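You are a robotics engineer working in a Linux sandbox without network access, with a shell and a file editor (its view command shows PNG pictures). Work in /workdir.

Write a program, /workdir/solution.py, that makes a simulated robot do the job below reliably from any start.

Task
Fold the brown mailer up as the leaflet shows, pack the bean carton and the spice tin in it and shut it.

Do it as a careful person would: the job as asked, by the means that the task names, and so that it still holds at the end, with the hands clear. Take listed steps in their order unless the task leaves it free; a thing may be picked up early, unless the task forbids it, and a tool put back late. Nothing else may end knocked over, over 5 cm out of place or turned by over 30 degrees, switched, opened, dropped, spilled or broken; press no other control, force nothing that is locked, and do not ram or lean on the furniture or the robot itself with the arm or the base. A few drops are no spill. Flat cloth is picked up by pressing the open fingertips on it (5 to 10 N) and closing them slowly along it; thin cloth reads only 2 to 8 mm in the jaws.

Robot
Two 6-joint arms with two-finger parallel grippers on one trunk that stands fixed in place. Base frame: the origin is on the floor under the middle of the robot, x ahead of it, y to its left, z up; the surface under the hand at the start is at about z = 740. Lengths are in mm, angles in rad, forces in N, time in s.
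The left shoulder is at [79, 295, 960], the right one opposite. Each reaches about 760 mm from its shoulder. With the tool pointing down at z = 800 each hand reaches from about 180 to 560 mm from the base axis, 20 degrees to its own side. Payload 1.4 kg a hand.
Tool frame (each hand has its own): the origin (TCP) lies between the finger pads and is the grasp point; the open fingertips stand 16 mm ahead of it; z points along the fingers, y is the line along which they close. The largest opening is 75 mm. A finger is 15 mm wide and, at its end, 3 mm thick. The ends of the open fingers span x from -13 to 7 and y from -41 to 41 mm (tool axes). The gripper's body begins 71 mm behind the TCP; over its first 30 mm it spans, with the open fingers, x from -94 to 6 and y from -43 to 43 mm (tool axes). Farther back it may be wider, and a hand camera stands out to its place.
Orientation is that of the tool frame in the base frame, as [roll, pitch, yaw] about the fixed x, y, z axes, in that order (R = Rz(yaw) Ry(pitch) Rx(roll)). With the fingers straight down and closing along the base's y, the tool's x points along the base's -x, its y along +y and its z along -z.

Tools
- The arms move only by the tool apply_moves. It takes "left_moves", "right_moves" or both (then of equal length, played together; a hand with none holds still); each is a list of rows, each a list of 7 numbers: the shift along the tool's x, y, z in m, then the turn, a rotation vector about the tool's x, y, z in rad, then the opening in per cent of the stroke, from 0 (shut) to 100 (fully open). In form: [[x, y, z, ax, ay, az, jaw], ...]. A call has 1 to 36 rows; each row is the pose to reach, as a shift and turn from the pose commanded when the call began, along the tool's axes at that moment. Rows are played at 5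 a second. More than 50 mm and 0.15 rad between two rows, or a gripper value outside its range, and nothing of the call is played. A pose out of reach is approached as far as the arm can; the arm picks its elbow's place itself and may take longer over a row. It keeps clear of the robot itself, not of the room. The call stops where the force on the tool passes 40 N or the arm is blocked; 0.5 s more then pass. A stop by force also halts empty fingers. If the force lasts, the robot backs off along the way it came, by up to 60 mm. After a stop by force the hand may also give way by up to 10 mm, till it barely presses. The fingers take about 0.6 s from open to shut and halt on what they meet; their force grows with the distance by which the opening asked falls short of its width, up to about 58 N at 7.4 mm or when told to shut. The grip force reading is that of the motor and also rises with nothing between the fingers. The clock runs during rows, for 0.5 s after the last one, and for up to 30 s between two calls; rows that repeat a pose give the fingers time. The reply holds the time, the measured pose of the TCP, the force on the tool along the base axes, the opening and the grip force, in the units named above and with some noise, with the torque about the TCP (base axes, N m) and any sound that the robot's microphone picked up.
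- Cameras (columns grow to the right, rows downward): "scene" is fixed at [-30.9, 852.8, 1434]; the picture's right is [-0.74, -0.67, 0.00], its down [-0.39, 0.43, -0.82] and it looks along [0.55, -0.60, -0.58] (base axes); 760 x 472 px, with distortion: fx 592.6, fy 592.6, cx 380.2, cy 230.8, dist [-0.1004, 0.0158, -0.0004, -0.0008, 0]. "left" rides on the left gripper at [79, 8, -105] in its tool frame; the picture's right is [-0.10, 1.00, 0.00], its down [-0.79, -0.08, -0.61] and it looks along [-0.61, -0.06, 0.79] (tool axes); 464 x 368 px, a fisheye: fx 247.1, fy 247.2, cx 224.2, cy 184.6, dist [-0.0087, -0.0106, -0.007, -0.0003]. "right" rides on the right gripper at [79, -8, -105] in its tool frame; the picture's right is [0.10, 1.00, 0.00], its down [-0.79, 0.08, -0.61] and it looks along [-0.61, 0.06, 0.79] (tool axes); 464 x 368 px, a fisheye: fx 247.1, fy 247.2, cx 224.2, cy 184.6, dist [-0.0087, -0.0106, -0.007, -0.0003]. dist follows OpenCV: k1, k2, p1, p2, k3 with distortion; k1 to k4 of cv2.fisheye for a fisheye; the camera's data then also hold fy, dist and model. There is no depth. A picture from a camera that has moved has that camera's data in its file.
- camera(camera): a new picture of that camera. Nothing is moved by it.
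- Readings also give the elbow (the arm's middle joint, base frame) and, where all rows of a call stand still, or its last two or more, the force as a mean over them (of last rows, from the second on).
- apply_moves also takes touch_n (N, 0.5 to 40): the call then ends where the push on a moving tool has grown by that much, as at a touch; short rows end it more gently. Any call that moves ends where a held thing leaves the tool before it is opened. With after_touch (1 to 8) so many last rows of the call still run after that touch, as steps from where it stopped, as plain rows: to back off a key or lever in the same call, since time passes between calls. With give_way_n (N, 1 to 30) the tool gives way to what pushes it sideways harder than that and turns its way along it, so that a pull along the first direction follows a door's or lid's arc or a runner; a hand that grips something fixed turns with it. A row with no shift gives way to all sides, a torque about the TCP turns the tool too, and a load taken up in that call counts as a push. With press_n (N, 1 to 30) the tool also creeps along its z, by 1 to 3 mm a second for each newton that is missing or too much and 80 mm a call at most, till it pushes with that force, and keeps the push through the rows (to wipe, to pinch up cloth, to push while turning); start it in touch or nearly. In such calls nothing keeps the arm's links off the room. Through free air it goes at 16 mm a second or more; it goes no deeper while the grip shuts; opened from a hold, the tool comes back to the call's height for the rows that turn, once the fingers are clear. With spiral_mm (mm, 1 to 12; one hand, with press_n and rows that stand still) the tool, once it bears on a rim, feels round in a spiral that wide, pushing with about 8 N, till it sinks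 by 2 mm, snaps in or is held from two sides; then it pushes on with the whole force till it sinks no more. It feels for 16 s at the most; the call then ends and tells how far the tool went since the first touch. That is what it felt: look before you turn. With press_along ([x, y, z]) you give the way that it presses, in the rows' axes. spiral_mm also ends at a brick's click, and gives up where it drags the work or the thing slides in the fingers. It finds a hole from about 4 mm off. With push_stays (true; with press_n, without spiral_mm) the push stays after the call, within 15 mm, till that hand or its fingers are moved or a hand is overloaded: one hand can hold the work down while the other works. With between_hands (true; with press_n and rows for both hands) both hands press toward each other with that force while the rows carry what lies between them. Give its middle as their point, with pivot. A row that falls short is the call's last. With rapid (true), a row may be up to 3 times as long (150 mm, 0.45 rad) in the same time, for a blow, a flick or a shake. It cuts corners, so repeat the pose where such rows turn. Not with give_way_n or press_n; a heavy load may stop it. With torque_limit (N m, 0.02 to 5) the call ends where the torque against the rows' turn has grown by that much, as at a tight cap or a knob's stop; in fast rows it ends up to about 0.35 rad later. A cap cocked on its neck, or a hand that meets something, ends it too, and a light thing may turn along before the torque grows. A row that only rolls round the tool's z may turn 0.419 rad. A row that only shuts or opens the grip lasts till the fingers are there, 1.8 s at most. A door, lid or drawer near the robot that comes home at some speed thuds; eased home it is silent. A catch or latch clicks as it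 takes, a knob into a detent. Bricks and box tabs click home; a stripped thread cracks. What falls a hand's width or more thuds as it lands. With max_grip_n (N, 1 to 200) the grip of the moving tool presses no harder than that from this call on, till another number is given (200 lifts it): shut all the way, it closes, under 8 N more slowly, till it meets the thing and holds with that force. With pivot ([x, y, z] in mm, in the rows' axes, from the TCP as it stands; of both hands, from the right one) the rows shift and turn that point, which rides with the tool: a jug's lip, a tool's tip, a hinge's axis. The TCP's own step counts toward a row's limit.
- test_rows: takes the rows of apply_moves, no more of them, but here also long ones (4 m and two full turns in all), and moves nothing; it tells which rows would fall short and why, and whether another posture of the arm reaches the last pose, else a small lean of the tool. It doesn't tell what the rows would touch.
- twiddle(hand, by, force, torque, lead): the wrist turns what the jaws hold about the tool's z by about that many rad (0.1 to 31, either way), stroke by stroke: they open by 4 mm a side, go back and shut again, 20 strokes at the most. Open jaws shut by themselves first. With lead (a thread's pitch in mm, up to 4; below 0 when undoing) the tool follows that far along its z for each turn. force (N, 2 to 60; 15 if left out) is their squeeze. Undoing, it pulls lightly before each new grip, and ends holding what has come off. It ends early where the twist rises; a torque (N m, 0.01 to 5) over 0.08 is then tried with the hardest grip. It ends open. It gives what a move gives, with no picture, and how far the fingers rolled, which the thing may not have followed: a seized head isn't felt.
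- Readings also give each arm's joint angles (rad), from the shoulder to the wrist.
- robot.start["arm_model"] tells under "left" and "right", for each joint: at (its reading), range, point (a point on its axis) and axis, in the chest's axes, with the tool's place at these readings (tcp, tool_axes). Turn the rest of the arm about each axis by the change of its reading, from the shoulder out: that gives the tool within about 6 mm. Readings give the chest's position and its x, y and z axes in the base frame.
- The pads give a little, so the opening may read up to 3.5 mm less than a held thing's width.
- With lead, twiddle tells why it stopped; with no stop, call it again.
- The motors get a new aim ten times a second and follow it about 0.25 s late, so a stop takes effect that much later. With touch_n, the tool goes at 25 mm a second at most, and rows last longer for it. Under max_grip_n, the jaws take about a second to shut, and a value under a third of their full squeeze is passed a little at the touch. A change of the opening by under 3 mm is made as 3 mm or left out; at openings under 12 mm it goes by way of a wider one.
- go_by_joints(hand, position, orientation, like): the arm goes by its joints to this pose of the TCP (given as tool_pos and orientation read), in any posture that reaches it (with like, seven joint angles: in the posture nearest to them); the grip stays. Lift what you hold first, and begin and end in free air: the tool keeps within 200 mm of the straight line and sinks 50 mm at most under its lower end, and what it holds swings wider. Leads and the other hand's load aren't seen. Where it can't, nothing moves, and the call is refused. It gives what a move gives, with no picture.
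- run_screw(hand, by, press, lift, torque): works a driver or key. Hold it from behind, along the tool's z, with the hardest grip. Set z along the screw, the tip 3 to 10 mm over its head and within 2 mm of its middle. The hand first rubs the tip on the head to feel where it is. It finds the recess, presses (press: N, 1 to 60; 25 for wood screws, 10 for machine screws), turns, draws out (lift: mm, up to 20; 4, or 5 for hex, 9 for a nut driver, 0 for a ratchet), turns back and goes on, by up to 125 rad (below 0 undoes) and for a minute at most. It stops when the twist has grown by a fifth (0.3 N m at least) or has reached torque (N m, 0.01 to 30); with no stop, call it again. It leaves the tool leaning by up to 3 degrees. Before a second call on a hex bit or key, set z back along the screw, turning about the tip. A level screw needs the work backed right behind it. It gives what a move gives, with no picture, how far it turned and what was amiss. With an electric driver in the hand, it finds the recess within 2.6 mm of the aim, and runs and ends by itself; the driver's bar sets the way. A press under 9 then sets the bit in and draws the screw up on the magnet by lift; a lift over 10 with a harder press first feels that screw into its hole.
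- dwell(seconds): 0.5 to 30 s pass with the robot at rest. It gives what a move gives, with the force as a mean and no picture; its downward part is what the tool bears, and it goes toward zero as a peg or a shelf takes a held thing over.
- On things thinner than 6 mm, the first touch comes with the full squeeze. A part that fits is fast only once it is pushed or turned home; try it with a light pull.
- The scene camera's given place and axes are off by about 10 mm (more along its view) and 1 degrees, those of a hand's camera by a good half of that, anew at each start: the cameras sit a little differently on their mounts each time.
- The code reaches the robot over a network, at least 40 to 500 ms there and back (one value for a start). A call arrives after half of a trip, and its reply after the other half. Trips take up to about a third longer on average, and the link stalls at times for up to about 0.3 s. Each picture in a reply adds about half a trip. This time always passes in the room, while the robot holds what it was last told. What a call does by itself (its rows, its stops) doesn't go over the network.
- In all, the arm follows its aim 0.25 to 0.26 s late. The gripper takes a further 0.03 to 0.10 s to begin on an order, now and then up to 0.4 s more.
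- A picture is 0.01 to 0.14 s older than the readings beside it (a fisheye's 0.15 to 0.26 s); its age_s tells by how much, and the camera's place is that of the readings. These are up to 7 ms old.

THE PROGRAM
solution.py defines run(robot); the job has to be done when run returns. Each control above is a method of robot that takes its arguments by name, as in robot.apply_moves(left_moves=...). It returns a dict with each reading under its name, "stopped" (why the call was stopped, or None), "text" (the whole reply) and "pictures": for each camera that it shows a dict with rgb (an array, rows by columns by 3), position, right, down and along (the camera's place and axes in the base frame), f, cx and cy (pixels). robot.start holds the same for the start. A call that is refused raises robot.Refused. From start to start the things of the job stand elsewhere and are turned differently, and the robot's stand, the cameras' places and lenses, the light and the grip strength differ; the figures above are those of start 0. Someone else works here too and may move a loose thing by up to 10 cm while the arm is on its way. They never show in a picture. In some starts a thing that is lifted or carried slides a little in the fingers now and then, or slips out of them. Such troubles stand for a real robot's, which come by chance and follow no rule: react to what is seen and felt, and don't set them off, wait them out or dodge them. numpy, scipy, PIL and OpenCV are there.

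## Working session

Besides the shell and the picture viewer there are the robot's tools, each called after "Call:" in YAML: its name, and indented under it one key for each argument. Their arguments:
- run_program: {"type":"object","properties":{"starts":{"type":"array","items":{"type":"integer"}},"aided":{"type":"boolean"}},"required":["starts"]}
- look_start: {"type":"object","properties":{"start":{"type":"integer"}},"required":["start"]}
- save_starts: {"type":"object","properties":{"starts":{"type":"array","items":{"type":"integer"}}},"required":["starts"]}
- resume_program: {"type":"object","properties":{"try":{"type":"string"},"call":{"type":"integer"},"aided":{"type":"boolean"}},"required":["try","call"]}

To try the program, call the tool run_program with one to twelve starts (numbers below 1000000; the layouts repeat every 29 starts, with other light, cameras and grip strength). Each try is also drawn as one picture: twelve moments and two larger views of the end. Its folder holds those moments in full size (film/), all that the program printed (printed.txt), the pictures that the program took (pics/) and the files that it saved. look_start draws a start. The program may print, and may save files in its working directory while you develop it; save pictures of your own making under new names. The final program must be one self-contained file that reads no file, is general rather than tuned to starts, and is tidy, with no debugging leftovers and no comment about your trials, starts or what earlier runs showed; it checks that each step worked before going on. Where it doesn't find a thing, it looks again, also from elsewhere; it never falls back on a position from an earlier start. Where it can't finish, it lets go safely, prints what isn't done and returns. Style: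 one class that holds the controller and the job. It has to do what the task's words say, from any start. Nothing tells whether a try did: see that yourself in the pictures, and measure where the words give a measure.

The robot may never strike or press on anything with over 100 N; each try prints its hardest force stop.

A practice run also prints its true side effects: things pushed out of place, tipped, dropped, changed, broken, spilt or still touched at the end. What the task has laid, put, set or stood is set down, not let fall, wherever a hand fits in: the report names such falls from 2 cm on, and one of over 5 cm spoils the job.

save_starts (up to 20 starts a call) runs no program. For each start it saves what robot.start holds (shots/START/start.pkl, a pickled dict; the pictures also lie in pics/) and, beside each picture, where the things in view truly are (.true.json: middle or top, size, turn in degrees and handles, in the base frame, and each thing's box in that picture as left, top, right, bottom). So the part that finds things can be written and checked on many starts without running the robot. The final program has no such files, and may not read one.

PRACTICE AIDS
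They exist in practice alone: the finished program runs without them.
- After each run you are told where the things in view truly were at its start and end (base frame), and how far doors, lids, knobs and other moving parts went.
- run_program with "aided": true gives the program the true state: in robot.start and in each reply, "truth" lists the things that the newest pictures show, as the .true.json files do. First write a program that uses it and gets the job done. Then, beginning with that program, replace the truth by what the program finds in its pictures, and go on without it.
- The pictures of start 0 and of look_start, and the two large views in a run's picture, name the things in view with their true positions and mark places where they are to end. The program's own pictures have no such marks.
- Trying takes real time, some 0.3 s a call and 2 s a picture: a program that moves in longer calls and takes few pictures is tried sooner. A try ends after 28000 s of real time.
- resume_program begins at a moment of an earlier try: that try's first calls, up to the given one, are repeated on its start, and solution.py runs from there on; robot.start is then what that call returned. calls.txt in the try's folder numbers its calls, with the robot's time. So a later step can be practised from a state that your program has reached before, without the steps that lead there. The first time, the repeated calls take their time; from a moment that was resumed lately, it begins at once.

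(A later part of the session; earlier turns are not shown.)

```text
truly, at the end (base frame, mm): brown mailer right wall top middle [440.0, -106.0, 810.0], turned to 90.4 degrees (shut 90.0, open 0.0); brown mailer right lid wing middle [440.0, -98.0, 782.0], turned to 89.1 degrees (shut 90.0, open 0.0); brown mailer right outer wall middle [440.0, -110.0, 776.0], turned to 89.6 degrees (shut 90.0, open 0.0); brown mailer right inner wall middle [440.0, -102.0, 776.0], turned to 89.0 degrees (shut 90.0, open 0.0); brown mailer lid middle [434.0, -6.0, 807.0], turned to 91.1 degrees (shut 90.0, open 0.0); brown mailer left wall top middle [427.0, 94.0, 810.0], turned to 88.5 degrees (shut 90.0, open 0.0); brown mailer front wall middle [372.0, -10.0, 775.0], turned to 89.2 degrees (shut 90.0, open 0.0); brown mailer left outer wall middle [426.0, 97.0, 776.0], turned to 89.6 degrees (shut 90.0, open 0.0); brown mailer left inner wall middle [427.0, 90.0, 776.0], turned to 90.9 degrees (shut 90.0, open 0.0); brown mailer left lid wing middle [428.0, 86.0, 782.0], turned to 89.1 degrees (shut 90.0, open 0.0)
truly, parts that move: brown mailer right wall top turns from 90 (shut) to 0 (open) degrees: 0 at the start, 0 to 99.7 on the way, 90.4 at the end; brown mailer right inner wall turns from 90 (shut) to 0 (open) degrees: 0 at the start, 0 to 100.7 on the way, 89 at the end; brown mailer right front ear turns from 90 (shut) to 0 (open) degrees: -0 at the start, -56.7 to 145.4 on the way, 89.5 at the end; brown mailer right outer wall turns from 90 (shut) to 0 (open) degrees: 0 at the start, 0 to 90.4 on the way, 89.6 at the end; brown mailer right back ear turns from 90 (shut) to 0 (open) degrees: 0 at the start, -18.6 to 166.1 on the way, 89.6 at the end; brown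 mailer front wall turns from 90 (shut) to 0 (open) degrees: 0 at the start, 0 to 154.8 on the way, 89.2 at the end; brown mailer back wall turns from 90 (shut) to 0 (open) degrees: -0 at the start, -0 to 145.1 on the way, 91.1 at the end; brown mailer right lid wing turns from 90 (shut) to 0 (open) degrees: 0 at the start, 0 to 158.5 on the way, 89.1 at the end
Trouble: the bean carton has slipped from the fingers
[996] end | 433 -6 741 -86 topR=90 innerR=89 fearR=90 outerR=90 bearR=90 front=89 back=91 wingR=89 innerL=91 lid=91 fearL=90 topL=88 outerL=90 bearL=90 wingL=89 tuck=88
0:57 0:138 1:176 2:215 3:259 4:301 5:339 6:364 7:399 8:433 9:486 10:548 11:587 12:644 13:669 14:718 14:760 15:827 16:853 17:922 18:947

start 219: the program ran to its end; ended at 1816 s after 1035 calls; force stops 0; side effects: none; picture: runs/176_start219/film.png
truly, at the start (base frame, mm): brown mailer middle [414.0, 1.0, 741.0], turned 154.0 degrees; bean carton middle [580.0, 313.0, 751.0], turned -134.0 degrees; brown mailer inside top [413.0, -3.0, 743.0], turned 154.0 degrees; spice tin middle [401.0, -489.0, 749.0], turned 80.0 degrees; brown mailer lid middle [330.0, -169.0, 741.0], turned to -0.0 degrees (shut 90.0, open 0.0); brown mailer tuck flap middle [290.0, -250.0, 741.0], turned to -0.0 degrees (shut 90.0, open 0.0); brown mailer left lid wing middle [435.0, -222.0, 741.0], turned to 0.0 degrees (shut 90.0, open 0.0); brown mailer back wall middle [372.0, -85.0, 741.0], turned to -0.0 degrees (shut 90.0, open 0.0); brown mailer right lid wing middle [225.0, -117.0, 741.0], turned to 0.0 degrees (shut 90.0, open 0.0); brown mailer left back ear middle [487.0, -140.0, 741.0], turned to 0.0 degrees (shut 90.0, open 0.0); brown mailer right back ear middle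 [258.0, -27.0, 741.0], turned to 0.0 degrees (shut 90.0, open 0.0); brown mailer left outer wall middle [538.0, -60.0, 741.0], turned to 0.0 degrees (shut 90.0, open 0.0); brown mailer left wall top middle [571.0, -77.0, 741.0], turned to 0.0 degrees (shut 90.0, open 0.0); brown mailer right outer wall middle [291.0, 62.0, 741.0], turned to -0.0 degrees (shut 90.0, open 0.0); brown mailer left inner wall middle [604.0, -93.0, 741.0], turned to 0.0 degrees (shut 90.0, open 0.0); brown mailer right wall top middle [258.0, 78.0, 741.0], turned to -0.0 degrees (shut 90.0, open 0.0)
truly, at the end (base frame, mm): brown mailer right wall top middle [426.0, -107.0, 809.0], turned to 90.4 degrees (shut 90.0, open 0.0); brown mailer right lid wing middle [426.0, -99.0, 782.0], turned to 89.1 degrees (shut 90.0, open 0.0); brown mailer right outer wall middle [426.0, -111.0, 776.0], turned to 89.6 degrees (shut 90.0, open 0.0); brown mailer right inner wall middle [426.0, -103.0, 776.0], turned to 89.0 degrees (shut 90.0, open 0.0); brown mailer lid middle [421.0, -7.0, 807.0], turned to 91.1 degrees (shut 90.0, open 0.0); brown mailer left wall top middle [417.0, 93.0, 810.0], turned to 87.5 degrees (shut 90.0, open 0.0); brown mailer front wall middle [359.0, -10.0, 775.0], turned to 89.2 degrees (shut 90.0, open 0.0); brown mailer left outer wall middle [416.0, 96.0, 776.0], turned to 89.6 degrees (shut 90.0, open 0.0); brown mailer left inner wall middle [417.0, 89.0, 776.0], turned to 91.9 degrees (shut 90.0, open 0.0); brown mailer left lid wing middle [418.0, 85.0, 782.0], turned to 89.2 degrees (shut 90.0, open 0.0); brown mailer back wall middle [482.0, -4.0, 776.0], turned to 91.1 degrees (shut 90.0, open 0.0)
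truly, parts that move: brown mailer lid turns from 90 (shut) to 0 (open) degrees: -0 at the start, -30.4 to 91.1 on the way, 91.1 at the end; brown mailer tuck flap turns from 90 (shut) to 0 (open) degrees: -0 at the start, -1.4 to 126.3 on the way, 88.5 at the end; brown mailer left lid wing turns from 90 (shut) to 0 (open) degrees: 0 at the start, 0 to 172 on the way, 89.2 at the end; brown mailer back wall turns from 90 (shut) to 0 (open) degrees: -0 at the start, -0 to 149.8 on the way, 91.1 at the end; brown mailer right lid wing turns from 90 (shut) to 0 (open) degrees: 0 at the start, 0 to 162.4 on the way, 89.1 at the end; brown mailer left back ear turns from 90 (shut) to 0 (open) degrees: 0 at the start, -30.7 to 162.4 on the way, 89.6 at the end; brown mailer right back ear turns from 90 (shut) to 0 (open) degrees: 0 at the start, -30.7 to 165.9 on the way, 89.6 at the end; brown mailer left outer wall turns from 90 (shut) to 0 (open) degrees: 0 at the start, 0 to 90.4 on the way, 89.6 at the end
[1035] end | 421 -7 741 -87 lid=91 tuck=88 wingL=89 back=91 wingR=89 bearL=90 bearR=90 outerL=90 topL=88 outerR=90 innerL=92 topR=90 fearR=90 innerR=89 front=89 fearL=90
0:57 0:137 1:171 1:212 2:252 3:298 4:340 5:378 6:403 5:438 6:463 7:494 8:529 9:583 10:645 11:684 12:743 13:768 14:816 15:866 16:892 17:961 18:986

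start 220: the program ran to its end; ended at 1652 s after 948 calls; force stops 0; side effects: none; picture: runs/176_start220/film.png
truly, at the start (base frame, mm): brown mailer middle [471.0, -203.0, 741.0], turned -112.0 degrees; bean carton middle [567.0, 212.0, 751.0], turned -148.0 degrees; brown mailer inside top [475.0, -204.0, 743.0], turned -112.0 degrees; spice tin middle [514.0, -451.0, 749.0], turned 66.0 degrees; brown mailer right inner wall middle [392.0, -399.0, 741.0], turned to 0.0 degrees (shut 90.0, open 0.0); brown mailer right wall top middle [406.0, -365.0, 741.0], turned to 0.0 degrees (shut 90.0, open 0.0); brown mailer right outer wall middle [420.0, -330.0, 741.0], turned to 0.0 degrees (shut 90.0, open 0.0); brown mailer right front ear middle [336.0, -285.0, 741.0], turned to -0.0 degrees (shut 90.0, open 0.0); brown mailer right back ear middle [511.0, -356.0, 741.0], turned to 0.0 degrees (shut 90.0, open 0.0); brown mailer right lid wing middle [603.0, -383.0, 741.0], turned to 0.0 degrees (shut 90.0, open 0.0)
truly, at the end (base frame, mm): brown mailer right wall top middle [426.0, -98.0, 810.0], turned to 88.9 degrees (shut 90.0, open 0.0); brown mailer right lid wing middle [427.0, -90.0, 782.0], turned to 89.1 degrees (shut 90.0, open 0.0); brown mailer left wall top middle [420.0, 103.0, 810.0], turned to 88.0 degrees (shut 90.0, open 0.0); brown mailer right outer wall middle [427.0, -101.0, 776.0], turned to 89.6 degrees (shut 90.0, open 0.0); brown mailer right inner wall middle [426.0, -94.0, 776.0], turned to 90.5 degrees (shut 90.0, open 0.0); brown mailer lid middle [424.0, 2.0, 807.0], turned to 91.1 degrees (shut 90.0, open 0.0); brown mailer left outer wall middle [420.0, 106.0, 776.0], turned to 89.6 degrees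 (shut 90.0, open 0.0); brown mailer left inner wall middle [421.0, 99.0, 776.0], turned to 91.4 degrees (shut 90.0, open 0.0); brown mailer left lid wing middle [421.0, 95.0, 782.0], turned to 89.1 degrees (shut 90.0, open 0.0); brown mailer front wall middle [361.0, 1.0, 775.0], turned to 89.3 degrees (shut 90.0, open 0.0)
truly, parts that move: brown mailer right inner wall turns from 90 (shut) to 0 (open) degrees: 0 at the start, -1.2 to 108.4 on the way, 90.5 at the end; brown mailer right wall top turns from 90 (shut) to 0 (open) degrees: 0 at the start, 0 to 98.6 on the way, 88.9 at the end; brown mailer right outer wall turns from 90 (shut) to 0 (open) degrees: 0 at the start, -0.1 to 90.4 on the way, 89.6 at the end; brown mailer right front ear turns from 90 (shut) to 0 (open) degrees: -0 at the start, -62.1 to 150.6 on the way, 89.5 at the end; brown mailer right back ear turns from 90 (shut) to 0 (open) degrees: 0 at the start, -21 to 162.2 on the way, 89.6 at the end; brown mailer right lid wing turns from 90 (shut) to 0 (open) degrees: 0 at the start, 0 to 161.8 on the way, 89.1 at the end; brown mailer front wall turns from 90 (shut) to 0 (open) degrees: 0 at the start, 0 to 156.5 on the way, 89.3 at the end; brown mailer back wall turns from 90 (shut) to 0 (open) degrees: -0 at the start, -0 to 146.1 on the way, 91.1 at the end
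[948] end | 423 2 741 -88 innerR=90 topR=89 outerR=90 fearR=90 bearR=90 wingR=89 front=89 back=91 fearL=90 outerL=90 lid=91 bearL=90 innerL=91 topL=88 wingL=89 tuck=88
0:57 0:135 1:170 2:208 3:253 4:295 5:335 6:360 7:394 8:428 9:482 10:546 11:584 12:660 13:685 14:730 15:779 16:805 17:874 18:899

start 221: the program ran to its end; ended at 1750 s after 959 calls; force stops 0; side effects: none; picture: runs/176_start221/film.png
truly, at the start (base frame, mm): brown mailer middle [374.0, 34.0, 741.0], turned -62.0 degrees; bean carton middle [528.0, 326.0, 751.0], turned 5.0 degrees; brown mailer inside top [378.0, 36.0, 743.0], turned -62.0 degrees; spice tin middle [381.0, -238.0, 749.0], turned 91.0 degrees; brown mailer right front ear middle [351.0, -122.0, 741.0], turned to -0.0 degrees (shut 90.0, open 0.0); brown mailer front wall middle [290.0, -10.0, 741.0], turned to 0.0 degrees (shut 90.0, open 0.0); brown mailer right outer wall middle [439.0, -87.0, 741.0], turned to 0.0 degrees (shut 90.0, open 0.0); brown mailer right wall top middle [457.0, -120.0, 741.0], turned to 0.0 degrees (shut 90.0, open 0.0); brown mailer right inner wall middle [474.0, -152.0, 741.0], turned to 0.0 degrees (shut 90.0, open 0.0); brown mailer right back ear middle [517.0, -34.0, 741.0], turned to 0.0 degrees (shut 90.0, open 0.0); brown mailer left front ear middle [231.0, 103.0, 741.0], turned to -0.0 degrees (shut 90.0, open 0.0); brown mailer back wall middle [459.0, 79.0, 741.0], turned to -0.0 degrees (shut 90.0, open 0.0); brown mailer left outer wall middle [310.0, 156.0, 741.0], turned to 0.0 degrees (shut 90.0, open 0.0); brown mailer left inner wall middle [275.0, 221.0, 741.0], turned to 0.0 degrees (shut 90.0, open 0.0); brown mailer left wall top middle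 [292.0, 189.0, 741.0], turned to 0.0 degrees (shut 90.0, open 0.0); brown mailer left back ear middle [398.0, 191.0, 741.0], turned to 0.0 degrees (shut 90.0, open 0.0)
truly, at the end (base frame, mm): brown mailer right wall top middle [439.0, -105.0, 810.0], turned to 89.4 degrees (shut 90.0, open 0.0); brown mailer right lid wing middle [439.0, -98.0, 782.0], turned to 89.1 degrees (shut 90.0, open 0.0); brown mailer left wall top middle [423.0, 94.0, 810.0], turned to 88.0 degrees (shut 90.0, open 0.0); brown mailer right outer wall middle [439.0, -109.0, 776.0], turned to 89.6 degrees (shut 90.0, open 0.0); brown mailer right inner wall middle [439.0, -102.0, 776.0], turned to 90.0 degrees (shut 90.0, open 0.0); brown mailer lid middle [431.0, -6.0, 807.0], turned to 91.1 degrees (shut 90.0, open 0.0); brown mailer left outer wall middle [423.0, 98.0, 776.0], turned to 89.6 degrees (shut 90.0, open 0.0); brown mailer left inner wall middle [423.0, 91.0, 776.0], turned to 91.4 degrees (shut 90.0, open 0.0); brown mailer left lid wing middle [424.0, 87.0, 782.0], turned to 89.1 degrees (shut 90.0, open 0.0); brown mailer front wall middle [369.0, -10.0, 775.0], turned to 89.2 degrees (shut 90.0, open 0.0); brown mailer back wall middle [491.0, -1.0, 776.0], turned to 91.1 degrees (shut 90.0, open 0.0); leaflet middle [747.0, 383.0, 873.0], turned -76.0 degrees
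truly, parts that move: brown mailer right front ear turns from 90 (shut) to 0 (open) degrees: -0 at the start, -57.1 to 143.9 on the way, 89.5 at the end; brown mailer front wall turns from 90 (shut) to 0 (open) degrees: 0 at the start, 0 to 154.9 on the way, 89.2 at the end; brown mailer right outer wall turns from 90 (shut) to 0 (open) degrees: 0 at the start, 0 to 90.4 on the way, 89.6 at the end; brown mailer right wall top turns from 90 (shut) to 0 (open) degrees: 0 at the start, 0 to 99.7 on the way, 89.4 at the end; brown mailer right inner wall turns from 90 (shut) to 0 (open) degrees: 0 at the start, -1.6 to 110 on the way, 90 at the end; brown mailer right back ear turns from 90 (shut) to 0 (open) degrees: 0 at the start, -25.9 to 166.2 on the way, 89.6 at the end; brown mailer left front ear turns from 90 (shut) to 0 (open) degrees: -0 at the start, -57.1 to 144.5 on the way, 89.5 at the end; brown mailer back wall turns from 90 (shut) to 0 (open) degrees: -0 at the start, -0 to 148 on the way, 91.1 at the end
[959] end | 431 -6 741 -85 fearR=90 front=89 outerR=90 topR=89 innerR=90 bearR=90 fearL=90 back=91 outerL=90 innerL=91 topL=88 bearL=90 wingL=89 lid=91 wingR=89 tuck=88
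0:57 0:139 1:176 2:216 3:261 4:303 5:340 6:365 7:400 8:436 9:490 10:555 11:594 12:669 13:694 14:740 15:790 16:816 17:885 18:910

start 222: the program ran to its end; ended at 1737 s after 1022 calls; force stops 0; side effects: none; picture: runs/176_start222/film.png
truly, at the start (base frame, mm): brown mailer middle [393.0, -105.0, 741.0], turned -118.0 degrees; bean carton middle [343.0, 267.0, 751.0], turned 53.0 degrees; brown mailer inside top [397.0, -106.0, 743.0], turned -118.0 degrees; spice tin middle [424.0, -406.0, 749.0], turned 105.0 degrees; brown mailer left front ear middle [368.0, 52.0, 741.0], turned to -0.0 degrees (shut 90.0, open 0.0); brown mailer front wall middle [308.0, -61.0, 741.0], turned to 0.0 degrees (shut 90.0, open 0.0); brown mailer left outer wall middle [456.0, 17.0, 741.0], turned to 0.0 degrees (shut 90.0, open 0.0); brown mailer left wall top middle [474.0, 50.0, 741.0], turned to 0.0 degrees (shut 90.0, open 0.0); brown mailer left inner wall middle [491.0, 83.0, 741.0], turned to 0.0 degrees (shut 90.0, open 0.0); brown mailer right front ear middle [251.0, -174.0, 741.0], turned to -0.0 degrees (shut 90.0, open 0.0); brown mailer right inner wall middle [295.0, -292.0, 741.0], turned to 0.0 degrees (shut 90.0, open 0.0); brown mailer left back ear middle [535.0, -35.0, 741.0], turned to 0.0 degrees (shut 90.0, open 0.0); brown mailer right wall top middle [312.0, -260.0, 741.0], turned to 0.0 degrees (shut 90.0, open 0.0); brown mailer back wall middle [478.0, -149.0, 741.0], turned to -0.0 degrees (shut 90.0, open 0.0); brown mailer right outer wall middle [329.0, -227.0, 741.0], turned to 0.0 degrees (shut 90.0, open 0.0); brown mailer right back ear middle [418.0, -261.0, 741.0], turned to 0.0 degrees (shut 90.0,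 open 0.0)
truly, at the end (base frame, mm): brown mailer right wall top middle [430.0, -107.0, 810.0], turned to 89.5 degrees (shut 90.0, open 0.0); brown mailer right lid wing middle [430.0, -99.0, 782.0], turned to 89.1 degrees (shut 90.0, open 0.0); brown mailer right outer wall middle [430.0, -110.0, 776.0], turned to 89.6 degrees (shut 90.0, open 0.0); brown mailer right inner wall middle [430.0, -103.0, 776.0], turned to 89.9 degrees (shut 90.0, open 0.0); brown mailer left wall top middle [427.0, 93.0, 810.0], turned to 87.8 degrees (shut 90.0, open 0.0); brown mailer lid middle [428.0, -7.0, 807.0], turned to 91.1 degrees (shut 90.0, open 0.0); brown mailer left outer wall middle [427.0, 97.0, 776.0], turned to 89.6 degrees (shut 90.0, open 0.0); brown mailer front wall middle [366.0, -8.0, 775.0], turned to 89.2 degrees (shut 90.0, open 0.0); brown mailer left inner wall middle [427.0, 89.0, 776.0], turned to 91.6 degrees (shut 90.0, open 0.0); brown mailer left lid wing middle [427.0, 85.0, 782.0], turned to 89.1 degrees (shut 90.0, open 0.0); leaflet middle [709.0, 288.0, 873.0], turned -86.0 degrees
truly, parts that move: brown mailer left front ear turns from 90 (shut) to 0 (open) degrees: -0 at the start, -60.2 to 147.5 on the way, 89.5 at the end; brown mailer front wall turns from 90 (shut) to 0 (open) degrees: 0 at the start, 0 to 156 on the way, 89.2 at the end; brown mailer left outer wall turns from 90 (shut) to 0 (open) degrees: 0 at the start, 0 to 90.4 on the way, 89.6 at the end; brown mailer left wall top turns from 90 (shut) to 0 (open) degrees: 0 at the start, 0 to 89.7 on the way, 87.8 at the end; brown mailer left inner wall turns from 90 (shut) to 0 (open) degrees: 0 at the start, 0 to 112.7 on the way, 91.6 at the end; brown mailer right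 front ear turns from 90 (shut) to 0 (open) degrees: -0 at the start, -60.2 to 146.1 on the way, 89.5 at the end; brown mailer right inner wall turns from 90 (shut) to 0 (open) degrees: 0 at the start, 0 to 109.8 on the way, 89.9 at the end; brown mailer left back ear turns from 90 (shut) to 0 (open) degrees: 0 at the start, -26.3 to 165.7 on the way, 89.6 at the end
[1022] end | 428 -7 741 -89 fearL=90 front=89 outerL=90 topL=88 innerL=92 fearR=90 innerR=90 bearL=90 topR=90 back=91 outerR=90 bearR=90 wingR=89 lid=91 tuck=88 wingL=89
0:57 0:138 1:174 1:214 1:254 2:295 3:341 4:383 5:421 6:446 7:481 8:515 9:570 10:631 11:671 12:732 13:757 14:805 15:853 16:879 17:948 18:973

start 223: the program ran to its end; ended at 1833 s after 900 calls; force stops 0; side effects: none; picture: runs/176_start223/film.png
truly, at the start (base frame, mm): brown mailer middle [465.0, -16.0, 741.0], turned -25.0 degrees; bean carton middle [475.0, 370.0, 751.0], turned -39.0 degrees; brown mailer inside top [467.0, -13.0, 743.0], turned -25.0 degrees; spice tin middle [486.0, -364.0, 749.0], turned -173.0 degrees; brown mailer left front ear middle [310.0, -46.0, 741.0], turned to -0.0 degrees (shut 90.0, open 0.0); brown mailer front wall middle [424.0, -102.0, 741.0], turned to 0.0 degrees (shut 90.0, open 0.0); brown mailer left outer wall middle [341.0, 43.0, 741.0], turned to -0.0 degrees (shut 90.0, open 0.0); brown mailer left wall top middle [308.0, 59.0, 741.0], turned to -0.0 degrees (shut 90.0, open 0.0); brown mailer left inner wall middle [274.0, 75.0, 741.0], turned to -0.0 degrees (shut 90.0, open 0.0); brown mailer right front ear middle [540.0, -156.0, 741.0], turned to -0.0 degrees (shut 90.0, open 0.0); brown mailer left back ear middle [391.0, 124.0, 741.0],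 turned to 0.0 degrees (shut 90.0, open 0.0); brown mailer back wall middle [507.0, 70.0, 741.0], turned to -0.0 degrees (shut 90.0, open 0.0); brown mailer right outer wall middle [590.0, -75.0, 741.0], turned to 0.0 degrees (shut 90.0, open 0.0); brown mailer left lid wing middle [441.0, 206.0, 741.0], turned to 0.0 degrees (shut 90.0, open 0.0); brown mailer right wall top middle [623.0, -91.0, 741.0], turned to 0.0 degrees (shut 90.0, open 0.0); brown mailer right back ear middle [621.0, 14.0, 741.0], turned to 0.0 degrees (shut 90.0, open 0.0)
truly, at the end (base frame, mm): brown mailer right wall top middle [428.0, -103.0, 810.0], turned to 90.3 degrees (shut 90.0, open 0.0); brown mailer right lid wing middle [429.0, -95.0, 782.0], turned to 89.1 degrees (shut 90.0, open 0.0); brown mailer right outer wall middle [428.0, -106.0, 776.0], turned to 89.6 degrees (shut 90.0, open 0.0); brown mailer right inner wall middle [428.0, -99.0, 776.0], turned to 89.1 degrees (shut 90.0, open 0.0); brown mailer lid middle [427.0, -3.0, 807.0], turned to 91.1 degrees (shut 90.0, open 0.0); brown mailer left wall top middle [425.0, 97.0, 810.0], turned to 88.2 degrees (shut 90.0, open 0.0); brown mailer front wall middle [364.0, -4.0, 775.0], turned to 89.2 degrees (shut 90.0, open 0.0); brown mailer left outer wall middle [425.0, 101.0, 776.0], turned to 89.6 degrees (shut 90.0, open 0.0); brown mailer left inner wall middle [425.0, 93.0, 776.0], turned to 91.2 degrees (shut 90.0, open 0.0); brown mailer left lid wing middle [426.0, 89.0, 782.0], turned to 89.2 degrees (shut 90.0, open 0.0)
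truly, parts that move: brown mailer left front ear turns from 90 (shut) to 0 (open) degrees: -0 at the start, -50 to 150 on the way, 89.5 at the end; brown mailer front wall turns from 90 (shut) to 0 (open) degrees: 0 at the start, 0 to 153.1 on the way, 89.2 at the end; brown mailer left outer wall turns from 90 (shut) to 0 (open) degrees: -0 at the start, -0 to 90.4 on the way, 89.6 at the end; brown mailer left wall top turns from 90 (shut) to 0 (open) degrees: -0 at the start, -0 to 90.2 on the way, 88.2 at the end; brown mailer left inner wall turns from 90 (shut) to 0 (open) degrees: -0 at the start, -1.1 to 112.6 on the way, 91.2 at the end; brown mailer right front ear turns from 90 (shut) to 0 (open) degrees: -0 at the start, -50 to 150.5 on the way, 89.5 at the end; brown mailer left back ear turns from 90 (shut) to 0 (open) degrees: 0 at the start, -19.4 to 160.9 on the way, 89.6 at the end; brown mailer back wall turns from 90 (shut) to 0 (open) degrees: -0 at the start, -0 to 145.2 on the way, 91.1 at the end
[900] end | 426 -3 741 -89 fearL=90 front=89 outerL=90 topL=88 innerL=91 fearR=90 bearL=90 back=91 outerR=90 wingL=89 topR=90 bearR=90 tuck=88 lid=91 wingR=89 innerR=89
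0:57 1:138 2:177 3:223 4:264 5:300 6:325 7:360 8:395 9:448 10:512 11:551 12:608 13:633 14:680 15:731 16:757 17:826 18:851

start 224: the program ran to its end; ended at 2158 s after 994 calls; force stops 0; side effects: none; picture: runs/176_start224/film.png
truly, at the start (base frame, mm): brown mailer middle [308.0, -117.0, 741.0], turned -77.0 degrees; bean carton middle [401.0, 372.0, 751.0], turned 126.0 degrees; brown mailer inside top [312.0, -116.0, 743.0], turned -77.0 degrees; spice tin middle [344.0, -510.0, 749.0], turned 125.0 degrees; brown mailer right inner wall middle [356.0, -323.0, 741.0], turned to 0.0 degrees (shut 90.0, open 0.0); brown mailer right wall top middle [347.0, -288.0, 741.0], turned to 0.0 degrees (shut 90.0, open 0.0); brown mailer left inner wall middle [261.0, 89.0, 741.0], turned to 0.0 degrees (shut 90.0, open 0.0); brown mailer right front ear middle [245.0, -263.0, 741.0], turned to -0.0 degrees (shut 90.0, open 0.0); leaflet middle [660.0, 287.0, 873.0], turned -72.0 degrees; brown mailer right outer wall middle [339.0, -251.0, 741.0], turned to 0.0 degrees (shut 90.0, open 0.0); brown mailer left wall top middle [269.0, 53.0, 741.0], turned to 0.0 degrees (shut 90.0, open 0.0); brown mailer left back ear middle [372.0, 28.0, 741.0], turned to 0.0 degrees (shut 90.0, open 0.0); brown mailer left outer wall middle [278.0, 17.0, 741.0], turned to 0.0 degrees (shut 90.0, open 0.0); brown mailer right back ear middle [429.0, -220.0, 741.0], turned to 0.0 degrees (shut 90.0, open 0.0)
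truly, at the end (base frame, mm): brown mailer right wall top middle [437.0, -104.0, 810.0], turned to 89.0 degrees (shut 90.0, open 0.0); brown mailer right lid wing middle [437.0, -96.0, 782.0], turned to 89.1 degrees (shut 90.0, open 0.0); brown mailer right outer wall middle [437.0, -107.0, 776.0], turned to 89.6 degrees (shut 90.0, open 0.0); brown mailer right inner wall middle [436.0, -100.0, 776.0], turned to 90.4 degrees (shut 90.0, open 0.0); brown mailer lid middle [435.0, -4.0, 807.0], turned to 91.1 degrees (shut 90.0, open 0.0); brown mailer left wall top middle [433.0, 97.0, 810.0], turned to 88.4 degrees (shut 90.0, open 0.0); brown mailer front wall middle [373.0, -5.0, 775.0], turned to 89.2 degrees (shut 90.0, open 0.0); brown mailer left outer wall middle [433.0, 100.0, 776.0], turned to 89.6 degrees (shut 90.0, open 0.0); brown mailer left inner wall middle [434.0, 93.0, 776.0], turned to 91.0 degrees (shut 90.0, open 0.0); brown mailer left lid wing middle [434.0, 89.0, 782.0], turned to 89.1 degrees (shut 90.0, open 0.0); leaflet middle [660.0, 287.0, 873.0], turned -72.0 degrees
truly, parts that move: brown mailer right inner wall turns from 90 (shut) to 0 (open) degrees: 0 at the start, -1 to 110.1 on the way, 90.4 at the end; brown mailer right wall top turns from 90 (shut) to 0 (open) degrees: 0 at the start, -0.2 to 99.8 on the way, 89 at the end; brown mailer left inner wall turns from 90 (shut) to 0 (open) degrees: 0 at the start, -1 to 110.2 on the way, 91 at the end; brown mailer right front ear turns from 90 (shut) to 0 (open) degrees: -0 at the start, -60.4 to 152 on the way, 89.5 at the end; brown mailer right outer wall turns from 90 (shut) to 0 (open) degrees: 0 at the start, 0 to 90.4 on the way, 89.6 at the end; brown mailer left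 wall top turns from 90 (shut) to 0 (open) degrees: 0 at the start, 0 to 90.9 on the way, 88.4 at the end; brown mailer left back ear turns from 90 (shut) to 0 (open) degrees: 0 at the start, -29.2 to 166.8 on the way, 89.6 at the end; brown mailer left outer wall turns from 90 (shut) to 0 (open) degrees: 0 at the start, 0 to 90.4 on the way, 89.6 at the end
[994] end | 435 -4 741 -89 innerR=90 topR=89 innerL=91 fearR=90 outerR=90 topL=88 bearL=90 outerL=90 bearR=90 front=89 back=91 wingR=89 lid=91 fearL=90 wingL=89 tuck=88
0:57 0:136 0:175 1:208 2:249 3:294 4:337 5:374 6:399 7:434 8:469 9:522 10:594 11:633 12:708 13:733 14:778 15:825 16:851 17:920 18:945
```

```bash
cd /workdir; ./tr.sh 176_start213 625 675 170; grep -n "def press_ridge" -A75 src/50_job.py
```

```text
[625] track | 
   seen off (2 -1 0.0) outerR -1/0 topR 17/14
== 11 roll the right wall in [625]
[626] pin:1097 l(-39 -9 49.2) F(-0 -0 1) | 
   land left -0.5 [-3.  2. 12.]
[632] pin:1098 l(-39 -12 0.7) F(-1 -3 20) | 
[633] pin:1098 l(-39 -12 0.7) F(-0 -1 20) | 
[634] roll_side:1535 r(261 -12 28.2) F(-0 0 1) | 
[635] roll_side:1536 r(222 -11 4.8) F(-1 1 -2) | 440 -5 741 -91 
[636] roll_side:1537 r(121 -10 86.9) F(2 0 2) g57.7/0 | fearR=88 innerR=9 outerR=72 topR=31
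[637] roll_side:1538 r(85 -13 69.2) F(-0 1 1) g57.7/1 | fearR=90 innerR=14 outerR=90 topR=58 bearR=90
[638] roll_side:1539 r(85 -12 54.2) F(2 -2 3) g47.7/0 | topR=99
[639] roll_side:1541 r(85 -11 43.7) F(1 -2 2) g45.1/1 | innerR=29
[640] roll_side:1541 r(88 -10 37.9) F(-1 -1 4) g42.2/0 | innerR=38
[641] roll_side:1541 r(90 -10 29.0) F(-0 -0 3) g39.2/0 | innerR=48
[642] roll_side:1541 r(92 -10 21.3) F(-2 -1 3) g36.3/1 | innerR=56
[643] roll_side:1544 r(92 -9 22.6) F(-0 0 0) g24.1/22 | innerR=71 topR=92
[644] roll_side:1545 r(94 -8 23.1) F(-1 2 -0) g20.0/22 | innerR=84 topR=83
[645] let_go:1066 r(95 -8 23.4) F(-1 -0 -1) g25.2/1 | innerR=80
[646] press_ridge:1553 r(96 20 20.7) F(-1 -1 2) g25.2/1 | 441 -6 741 -90 topR=86
  [647] ['stopped in row 4 (left hand): the force on the tool passed its limit at 40 N (the readings are from after the stop); the commanded']
[647] press_ridge:1555 r(98 28 24.1) F(1 -5 8) g9.2/14 | 443 -5 741 -89 innerR=108 topR=72
SNAG stopped in row 4 (left hand): the force on the tool passed its limit at 40 N (the readings fold_side_wall:2003 press_tabs:1573 press_ridge:1555
[648] withdraw:1038 r(97 27 23.4) F(1 -1 1) g35.1/0 | innerR=99 topR=80
  [649] ['heard: click, click']
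[649] withdraw:1040 r(99 -10 72.7) F(-2 2 -1) g35.1/0 | 
[650] withdraw:1040 r(98 -31 102.6) F(-2 3 -1) g35.1/0 | 
[651] withdraw:1040 r(98 -52 133.0) F(-1 2 0) g35.1/0 | 
[652] withdraw:1038 l(-38 -8 2.4) F(0 -3 11) | 
[653] withdraw:1040 l(-50 -36 56.3) F(1 2 -2) | 442 -4 741 -89 
[654] withdraw:1040 l(-54 -49 91.3) F(1 2 -0) | 
[655] withdraw:1040 l(-57 -61 127.7) F(1 1 -1) | 
[657] view_mailer:1224 l(-22 -69 274.2) F(0 1 2) g75.1/0 | 
[658] view_mailer:1225 l(-22 -69 274.2) F(1 1 2) g75.1/0 | 
[661] view_mailer:1224 l(-131 -65 310.4) F(1 3 2) g75.1/0 | 
[662] view_mailer:1225 l(-131 -65 310.5) F(2 3 2) g75.1/0 | 
[666] view_mailer:1224 r(34 -61 283.1) F(2 -2 -1) g75.1/0 | 
[667] view_mailer:1225 r(34 -61 283.1) F(1 -2 -1) g75.1/0 | 
[670] view_mailer:1224 r(143 -51 314.8) F(0 1 0) g75.1/0 | 
[671] view_mailer:1225 r(142 -52 315.6) F(-1 2 0) g75.1/0 | 
[673] track | 
   seen off (2 -1 -0.8) front 90/89 back 90/89 fearR 90/90 innerR 90/99 outerR 90/90 topR 90/80 bearR 90/90
== 12 set the box straight [673]
[675] carry:1465 r(24 -63 112.3) F(0 -0 1) g35.9/0 | 
207:    def press_ridge(self, side, gap, limit):
208-        """From astride a rolled wall, press on its top with the palm, up to the limit or a click."""
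209-        axes, y, z, clicks = along(0, 46), 28, 21, self.tabs[side]
210-        self.let_go(max(12, self.read_gap(self.worker)) + 5)
211-        self.work(self.way(axes, (100, y, 27)), step=8)
212-        closing = [*np.arange(self.read_gap(self.worker) - 3.5, 13, -3.5), gap]
213-        self.work(*[self.way(axes, (100, y, 24), gap=narrower) for narrower in closing],
214-                  hold=5, max_grip_n=200 if gap else 14)
215-        for _ in range(14):
216-            _, drag, push = self.box[:3, :3].T @ self.read_force(self.worker)
217-            if push > limit or self.tabs[side] > clicks:
218-                break
219-            if self.read_gap(self.worker) < gap - .8:
220-                self.let_go(15)
221-                self.work(self.way(axes, (100, y, z), gap=gap), hold=4)
222-            y, z = y + np.clip(.6 * drag, -5, 2) * (push > 6), z - np.interp(push, [6, 30], [3.5, 1.5])
223-            self.work(self.way(axes, (100, y, z)), step=3, hold=1)
224-        self.work(self.way(axes, (100, y, min(z + 8, 22))), self.way(axes, (100, 28, 22)), step=5)
225-
226-    def press_tabs(self, side):
227-        """Press the tabs into their slots; one that rests on its slot's rim needs a squeeze as well."""
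228-        self.pinned = 13
229-        for gap, limit in ((10, 27), (0, 29), (10, 33), (0, 33)):
230-            if not self.tabs[side]:
231-                self.press_ridge(side, gap, limit)
232-        self.press_ridge(side, 10, 26)
233-        self.let_go(36)
234-        self.work(self.way(along(0, 25), (100, -8, 110)))
```

```bash
cd /workdir; cat src/70_steps.py
```

```text
    # ---- The steps of the leaflet

    def off(self, goal):
        """How far the mailer is from the goal, counting a degree as 3 mm."""
        return max(norm(goal[:3, 3] - self.box[:3, 3]), 3 * abs(wrap(yaw_of(goal) - yaw_of(self.box))))

    def laid_out(self):
        return self.off(self.station) < 18 and self.box[0, 3] > STATION - 8

    def lay_out(self):
        """Turn the blank so that its lid points to one hand and its front wall to the other."""
        self.clear_way()
        self.slide(self.station)

    def start_lid(self):
        self.assign(HANDS[self.side > 0], self.side)
        self.pin(PIN, 0, 35, 18)
        self.pry(across(0), (0, 310.5), (0, -1), (0, 61.7), 7, 1.6, 38, .7)
        self.folds['lid'] = 9
        self.unpin()

    def start_walls(self):
        """Bend the stiff creases of both long walls for the first time."""
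        self.assign(HANDS[self.side > 0], self.side)
        flat = self.folds['front'] < 10
        self.pin(PIN, 0, -74 if flat else 35, 16)
        self.get_under_lid()
        if flat:
            self.bend_front(55)
            self.unpin(65)
            self.help(self.way(PIN, (0, 25, 68)))
            self.pinned = self.bear_down(self.helper, self.way(PIN, (0, 35, 3)), 18)
        self.work(*[self.on_wall(1, a, force=np.interp(a, [12, 25], [0, 1]))
                    for a in range(14, 75, 6)], hold=2)
        self.folds.update(front=18, back=32, lid=24)
        self.work(self.on_wall(1, 20, 85, force=0), self.on_wall(1, 15, 150, force=0))
        self.unpin()

    def fold_back_wall(self):
        """Bend the back wall far over; the pin makes way for the lid while the wall is held down."""
        self.assign(HANDS[self.side > 0], self.side)
        self.pin(PIN, 0, -40, 17)
        self.raise_wall(1)
        push, self.pinned = self.pinned, None
        retreat = [self.way(PIN, (0, y, z)) for y, z in ((-42, 3), (-54, 14), (-98, 14))]
        self.help(*retreat, step=12)
        self.crease_wall(1)
        self.help(*retreat[::-1], retreat[0]._replace(force=-push * UP), step=12)
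        self.pinned = push
        self.release_wall(1)
        self.folds.update({('back ear', side): -12 for side in SIDES}, lid=0)
        self.unpin(45)

    def fold_front_wall(self):
        self.assign(HANDS[self.side < 0], self.side)
        self.pin(across(0, 22), 50, 20, 16)
        self.raise_wall(-1)
        self.crease_wall(-1)
        self.release_wall(-1)
        self.folds.update({('front ear', side): -28 for side in SIDES})
        self.unpin(20)

    def move_box(self, hand, side, goal):
        self.assign(hand, side)
        self.stand_by(self.helper)
        self.carry(goal)

    def take_side(self, side):
        """Put the working hand over a side wall and hold the floor down with the other one."""
        self.assign(HANDS[side > 0], side)
        self.pin(along(-10, 27), -37, -8, 20)

    def fold_ears(self, side):
        self.take_side(side)
        for end, name in ((1, 'back ear'), (-1, 'front ear')):
            if self.folds[name, side] < 75:
                self.fold_ear(end, 170 if end > 0 else 155)
                self.folds[name, side] = 84
        self.unpin(20)

    def start_side_wall(self, side):
        self.take_side(side)
        if not self.rolled(-side):
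            for end in WALLS:
                self.draw_upright(end)
        self.pry(along(0, 25), (242, -8), (-1, 0), (103.3, 0), 7, 1.8, 40)
        self.folds.update({('outer', side): 3, ('ridge', side): 12})
        self.unpin(20)

    def sided(self):
        return any(self.folds['outer', side] > 45 for side in SIDES)

    def rolled(self, side):
        return self.folds['outer', side] > 80 and sum(map(self.folds.get, side_wall(side))) > 250

    def fold_side_wall(self, side):
        self.take_side(side)
        if self.rolled(side):
            self.jump(self.worker, self.way(along(0, 25), (100, -8, 110), gap=36))
            self.work(self.way(along(0, 25), (100, -8, 26)))
        else:
            self.roll_side()
        self.folds.update(dict.fromkeys([*side_wall(side), *ears(side), *WALLS.values()], 89.7))
        self.press_tabs(side)
        self.unpin(20)

    def pack(self, item):
        self.find(item)
        if self.choose_grip(item, [item.tilt]) is None:
            self.park(item, self.free_top(110))
        self.stand_by(HANDS[item.hand == 'left'])
        grip = self.pick(item, [item.tilt])
        origin, self.places[item] = self.places[item], None
        try:
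            self.play({item.hand: [shifted(self.holding(origin, grip), 70 * UP)._replace(gap=0)]})
            self.stow(item)
        except Snag:
            if self.holds(item):
                self.settle(item.hand)
                self.let_up(item.hand, 60)
                self.jump(item.hand, shifted(self.holding(origin, grip), 70 * UP)._replace(gap=0), 60)
                self.set_down(item, origin, grip)
            raise

    def stand_lid_up(self):
        self.assign('left', -1)
        self.clamp_lid()
        self.bend_lid(38)
        self.unclamp_lid()

    def fold_flaps(self):
        """Fold the left wing, and hold the lid by it while the right wing and the tuck are folded."""
        self.assign('left', -1)
        clamp = self.folds['wing', -1] < 60 and self.folds['tuck'] < 45
        if clamp:
            self.clamp_lid()
        self.fold_flap(WING, 160)
        self.work(self.pinching(CLAMP, 158), step=8)
        self.work(self.pinching(CLAMP, 170)._replace(gap=0), hold=4, max_grip_n=45)
        if self.read_gap('left') < 3.5:
            raise Snag('the fingers have lost the wing')
        self.folds['wing', -1] = 160
        if clamp:
            self.unclamp_lid()
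        self.assign('right')
        self.pinned = .1
        for flap, target, rest in ((WING, 162, 100), (TUCK, 126, 68)):
            if self.folds[flap.name] < rest - 13:
                self.fold_flap(flap, target)
                self.leave_flap(flap)
                self.folds[flap.name] = rest
        self.pinned = None
        self.stand_by('right')
        self.assign('left', -1)
        self.leave_flap(WING)
        self.folds['wing', -1] = 100

    def shut(self):
        self.stand_by('left')
        self.assign('right')
        if self.folds['lid'] < 60 or self.folds['lid'] + self.folds['tuck'] < 150:
            self.lead_tuck()
        else:
            self.touch_lid(self.folds['lid'] - 3)
        self.press_lid()
        self.folds.update(lid=90, tuck=90)

    def placing(self, name, goal, slack, act, later):
        """The later steps, after one that moves the mailer; before a retry, it has to lie more exactly."""
        if self.tries[name] < 3 and any(self.tries[step.name] and not step.done for step in later):
            slack = min(slack, 12)
        return [Step(name, self.off(goal) < slack, partial(act, goal), [*WALLS.values(), 'lid']), *later]

    def long_wall_steps(self):
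        folds, walls = self.folds, list(WALLS.values())
        upright = {wall: self.sided() or folds[wall] > (
            50 if self.off(self.station) > 100 else 84 - 4 * self.tries[f'raise the {wall} wall'])
            for wall in walls}
        started = all(upright.values()) or (folds['front'] > 9 and folds['back'] > 19) or folds['back'] > 60
        lifted = started or self.height('tuck') > 14
        return [Step('lay the blank out', lifted or self.laid_out(), self.lay_out, []),
                Step('lift the lid', lifted, self.start_lid, ['lid']),
                Step('start the long walls', started, self.start_walls, [*walls, 'lid']),
                Step('raise the back wall', upright['back'], self.fold_back_wall, [*walls, 'lid']),
                Step('raise the front wall', upright['front'], self.fold_front_wall, walls)]

    def side_wall_steps(self):
        folds, walls = self.folds, list(WALLS.values())
        steps = [Step(f'fold the {HANDS[side > 0]} ears in', min(map(folds.get, ears(side))) > 68,
                      partial(self.fold_ears, side), walls + ears(side)) for side in SIDES]
        for side in SIDES[::-1]:
            steps += [Step(f'lift the {HANDS[side > 0]} wall',
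                           folds['outer', side] > 30 or self.height(('inner', side)) > 13,
                           partial(self.start_side_wall, side), side_wall(side)[:2]),
                      Step(f'roll the {HANDS[side > 0]} wall in', self.rolled(side) and self.tabs[side] > 0,
                           partial(self.fold_side_wall, side), walls + ears(side) + side_wall(side))]
        if all(step.done for step in steps):
            return steps
        return self.placing('turn the mailer', self.bench, 45 if self.sided() else 18,
                            partial(self.move_box, HANDS[self.side > 0], self.side), steps)

    def packing_steps(self):
        folds, wings = self.folds, [('wing', side) for side in SIDES]
        top = ['lid', 'tuck', *wings]
        closed = folds['lid'] > SUNK
        flapped = folds['tuck'] > 55 and min(map(folds.get, wings)) > 80
        steps = [Step(f'pack the {item.name}', item in self.packed, partial(self.pack, item), ['lid'])
                 for item in ITEMS]
        steps += [
            Step('stand the lid up', folds['lid'] > 0 or folds['wing', 1] > 20, self.stand_lid_up, ['lid']),
            Step('fold the flaps of the lid', closed or flapped, self.fold_flaps, top),
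            Step('set the wings square', closed or max(map(folds.get, wings)) < 96,
                 partial(self.spread_wings, 88), top),
            Step('shut the lid', folds['lid'] > 86.5, self.shut, top)]
        if closed:
            return steps
        return self.placing('set the box straight', BERTH, 35 if self.packed else 12,
                            partial(self.move_box, 'right', 1), steps)

    def attempt(self, act, *arguments):
        """Try something; if it goes wrong, say so and get the hands free."""
        try:
            act(*arguments)
        except (Snag, self.robot.Refused) as snag:
            print(f'Trouble: {snag}')
            self.withdraw()
            return False
        return True

    def advance(self, step):
        """Do the step, and look at what has come of it; a second look is taken from elsewhere."""
        looks = self.tries[step.name] + np.arange(3)
        self.tries[step.name] += 1
        self.attempt(step.act)
        return any(self.attempt(self.inspect, step.hinges, look % 2 * 50) for look in looks)

    def undone(self):
        steps = self.long_wall_steps() + self.side_wall_steps() + self.packing_steps()
        return [step for step in steps if not step.done]

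    def run(self):
        if not any(self.attempt(self.survey) for _ in range(2)):
            print('Nothing is done: the blank has not been found.')
            return
        while self.undone():
            step = self.undone()[0]
            if self.tries[step.name] >= TRIES or not self.advance(step):
                print('Not done: ' + ', '.join(step.name for step in self.undone()) + '.')
                break
        for hand in HANDS:
            self.attempt(self.stand_by, hand)


def run(robot):
    Packer(robot).run()
```

```bash
cd /workdir; ls runs/176_start213; cat tr.sh; grep -h "click" runs/176_start213/printed.txt | head -20; tail -5 runs/176_start213/printed.txt | cut -c1-600; ls dev
```

```text
calls.txt
film
film.png
pics
printed.txt
shots.pkl
sol.py
solution.py
states.pkl
trace.txt
#!/bin/bash
# tr.sh RUN FROM TO : trace between call numbers
awk -v a=$2 -v b=$3 '{ if (match($0,/\[[0-9]+\]/)) n=substr($0,RSTART+1,RLENGTH-2)+0; if (n>=a && n<=b) print }' /workdir/runs/$1*/trace.txt | grep -v -e 'inspect:' -e 'stand_by:' | cut -c1-${4:-160}
Trouble: stopped in row 4 (left hand): the force on the tool passed its limit at 40 N (the readings are from after the stop); the commanded pose is now the measured one
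[987] end | 423 -5 741 -88 fearL=90 innerL=92 topL=87 outerL=90 front=89 bearL=90 back=91 wingL=89 fearR=90 innerR=97 lid=91 outerR=90 topR=83 bearR=90 wingR=89 tuck=88
0:57 0:139 0:177 1:212 2:251 3:297 4:339 5:376 6:401 7:436 8:470 9:523 10:585 11:625 12:673 13:698 14:769 15:818 16:844 17:913 18:938
__pycache__
bot2.py
bot3.py
box.py
cal.py
cev.py
cev2.py
cev3.py
coll.py
compat.py
cset.py
data.py
earstat.py
ed.py
edit.py
env.py
harness.py
insp.py
last.py
lib.py
lint.py
mont.py
ncc.py
ops.py
reach2.py
reach3.py
reachmap.py
rel.py
sev.py
smoke.py
sneg.py
sneg2.py
spheres.npy
stand.py
tev.py
trk.py
vis.py
```

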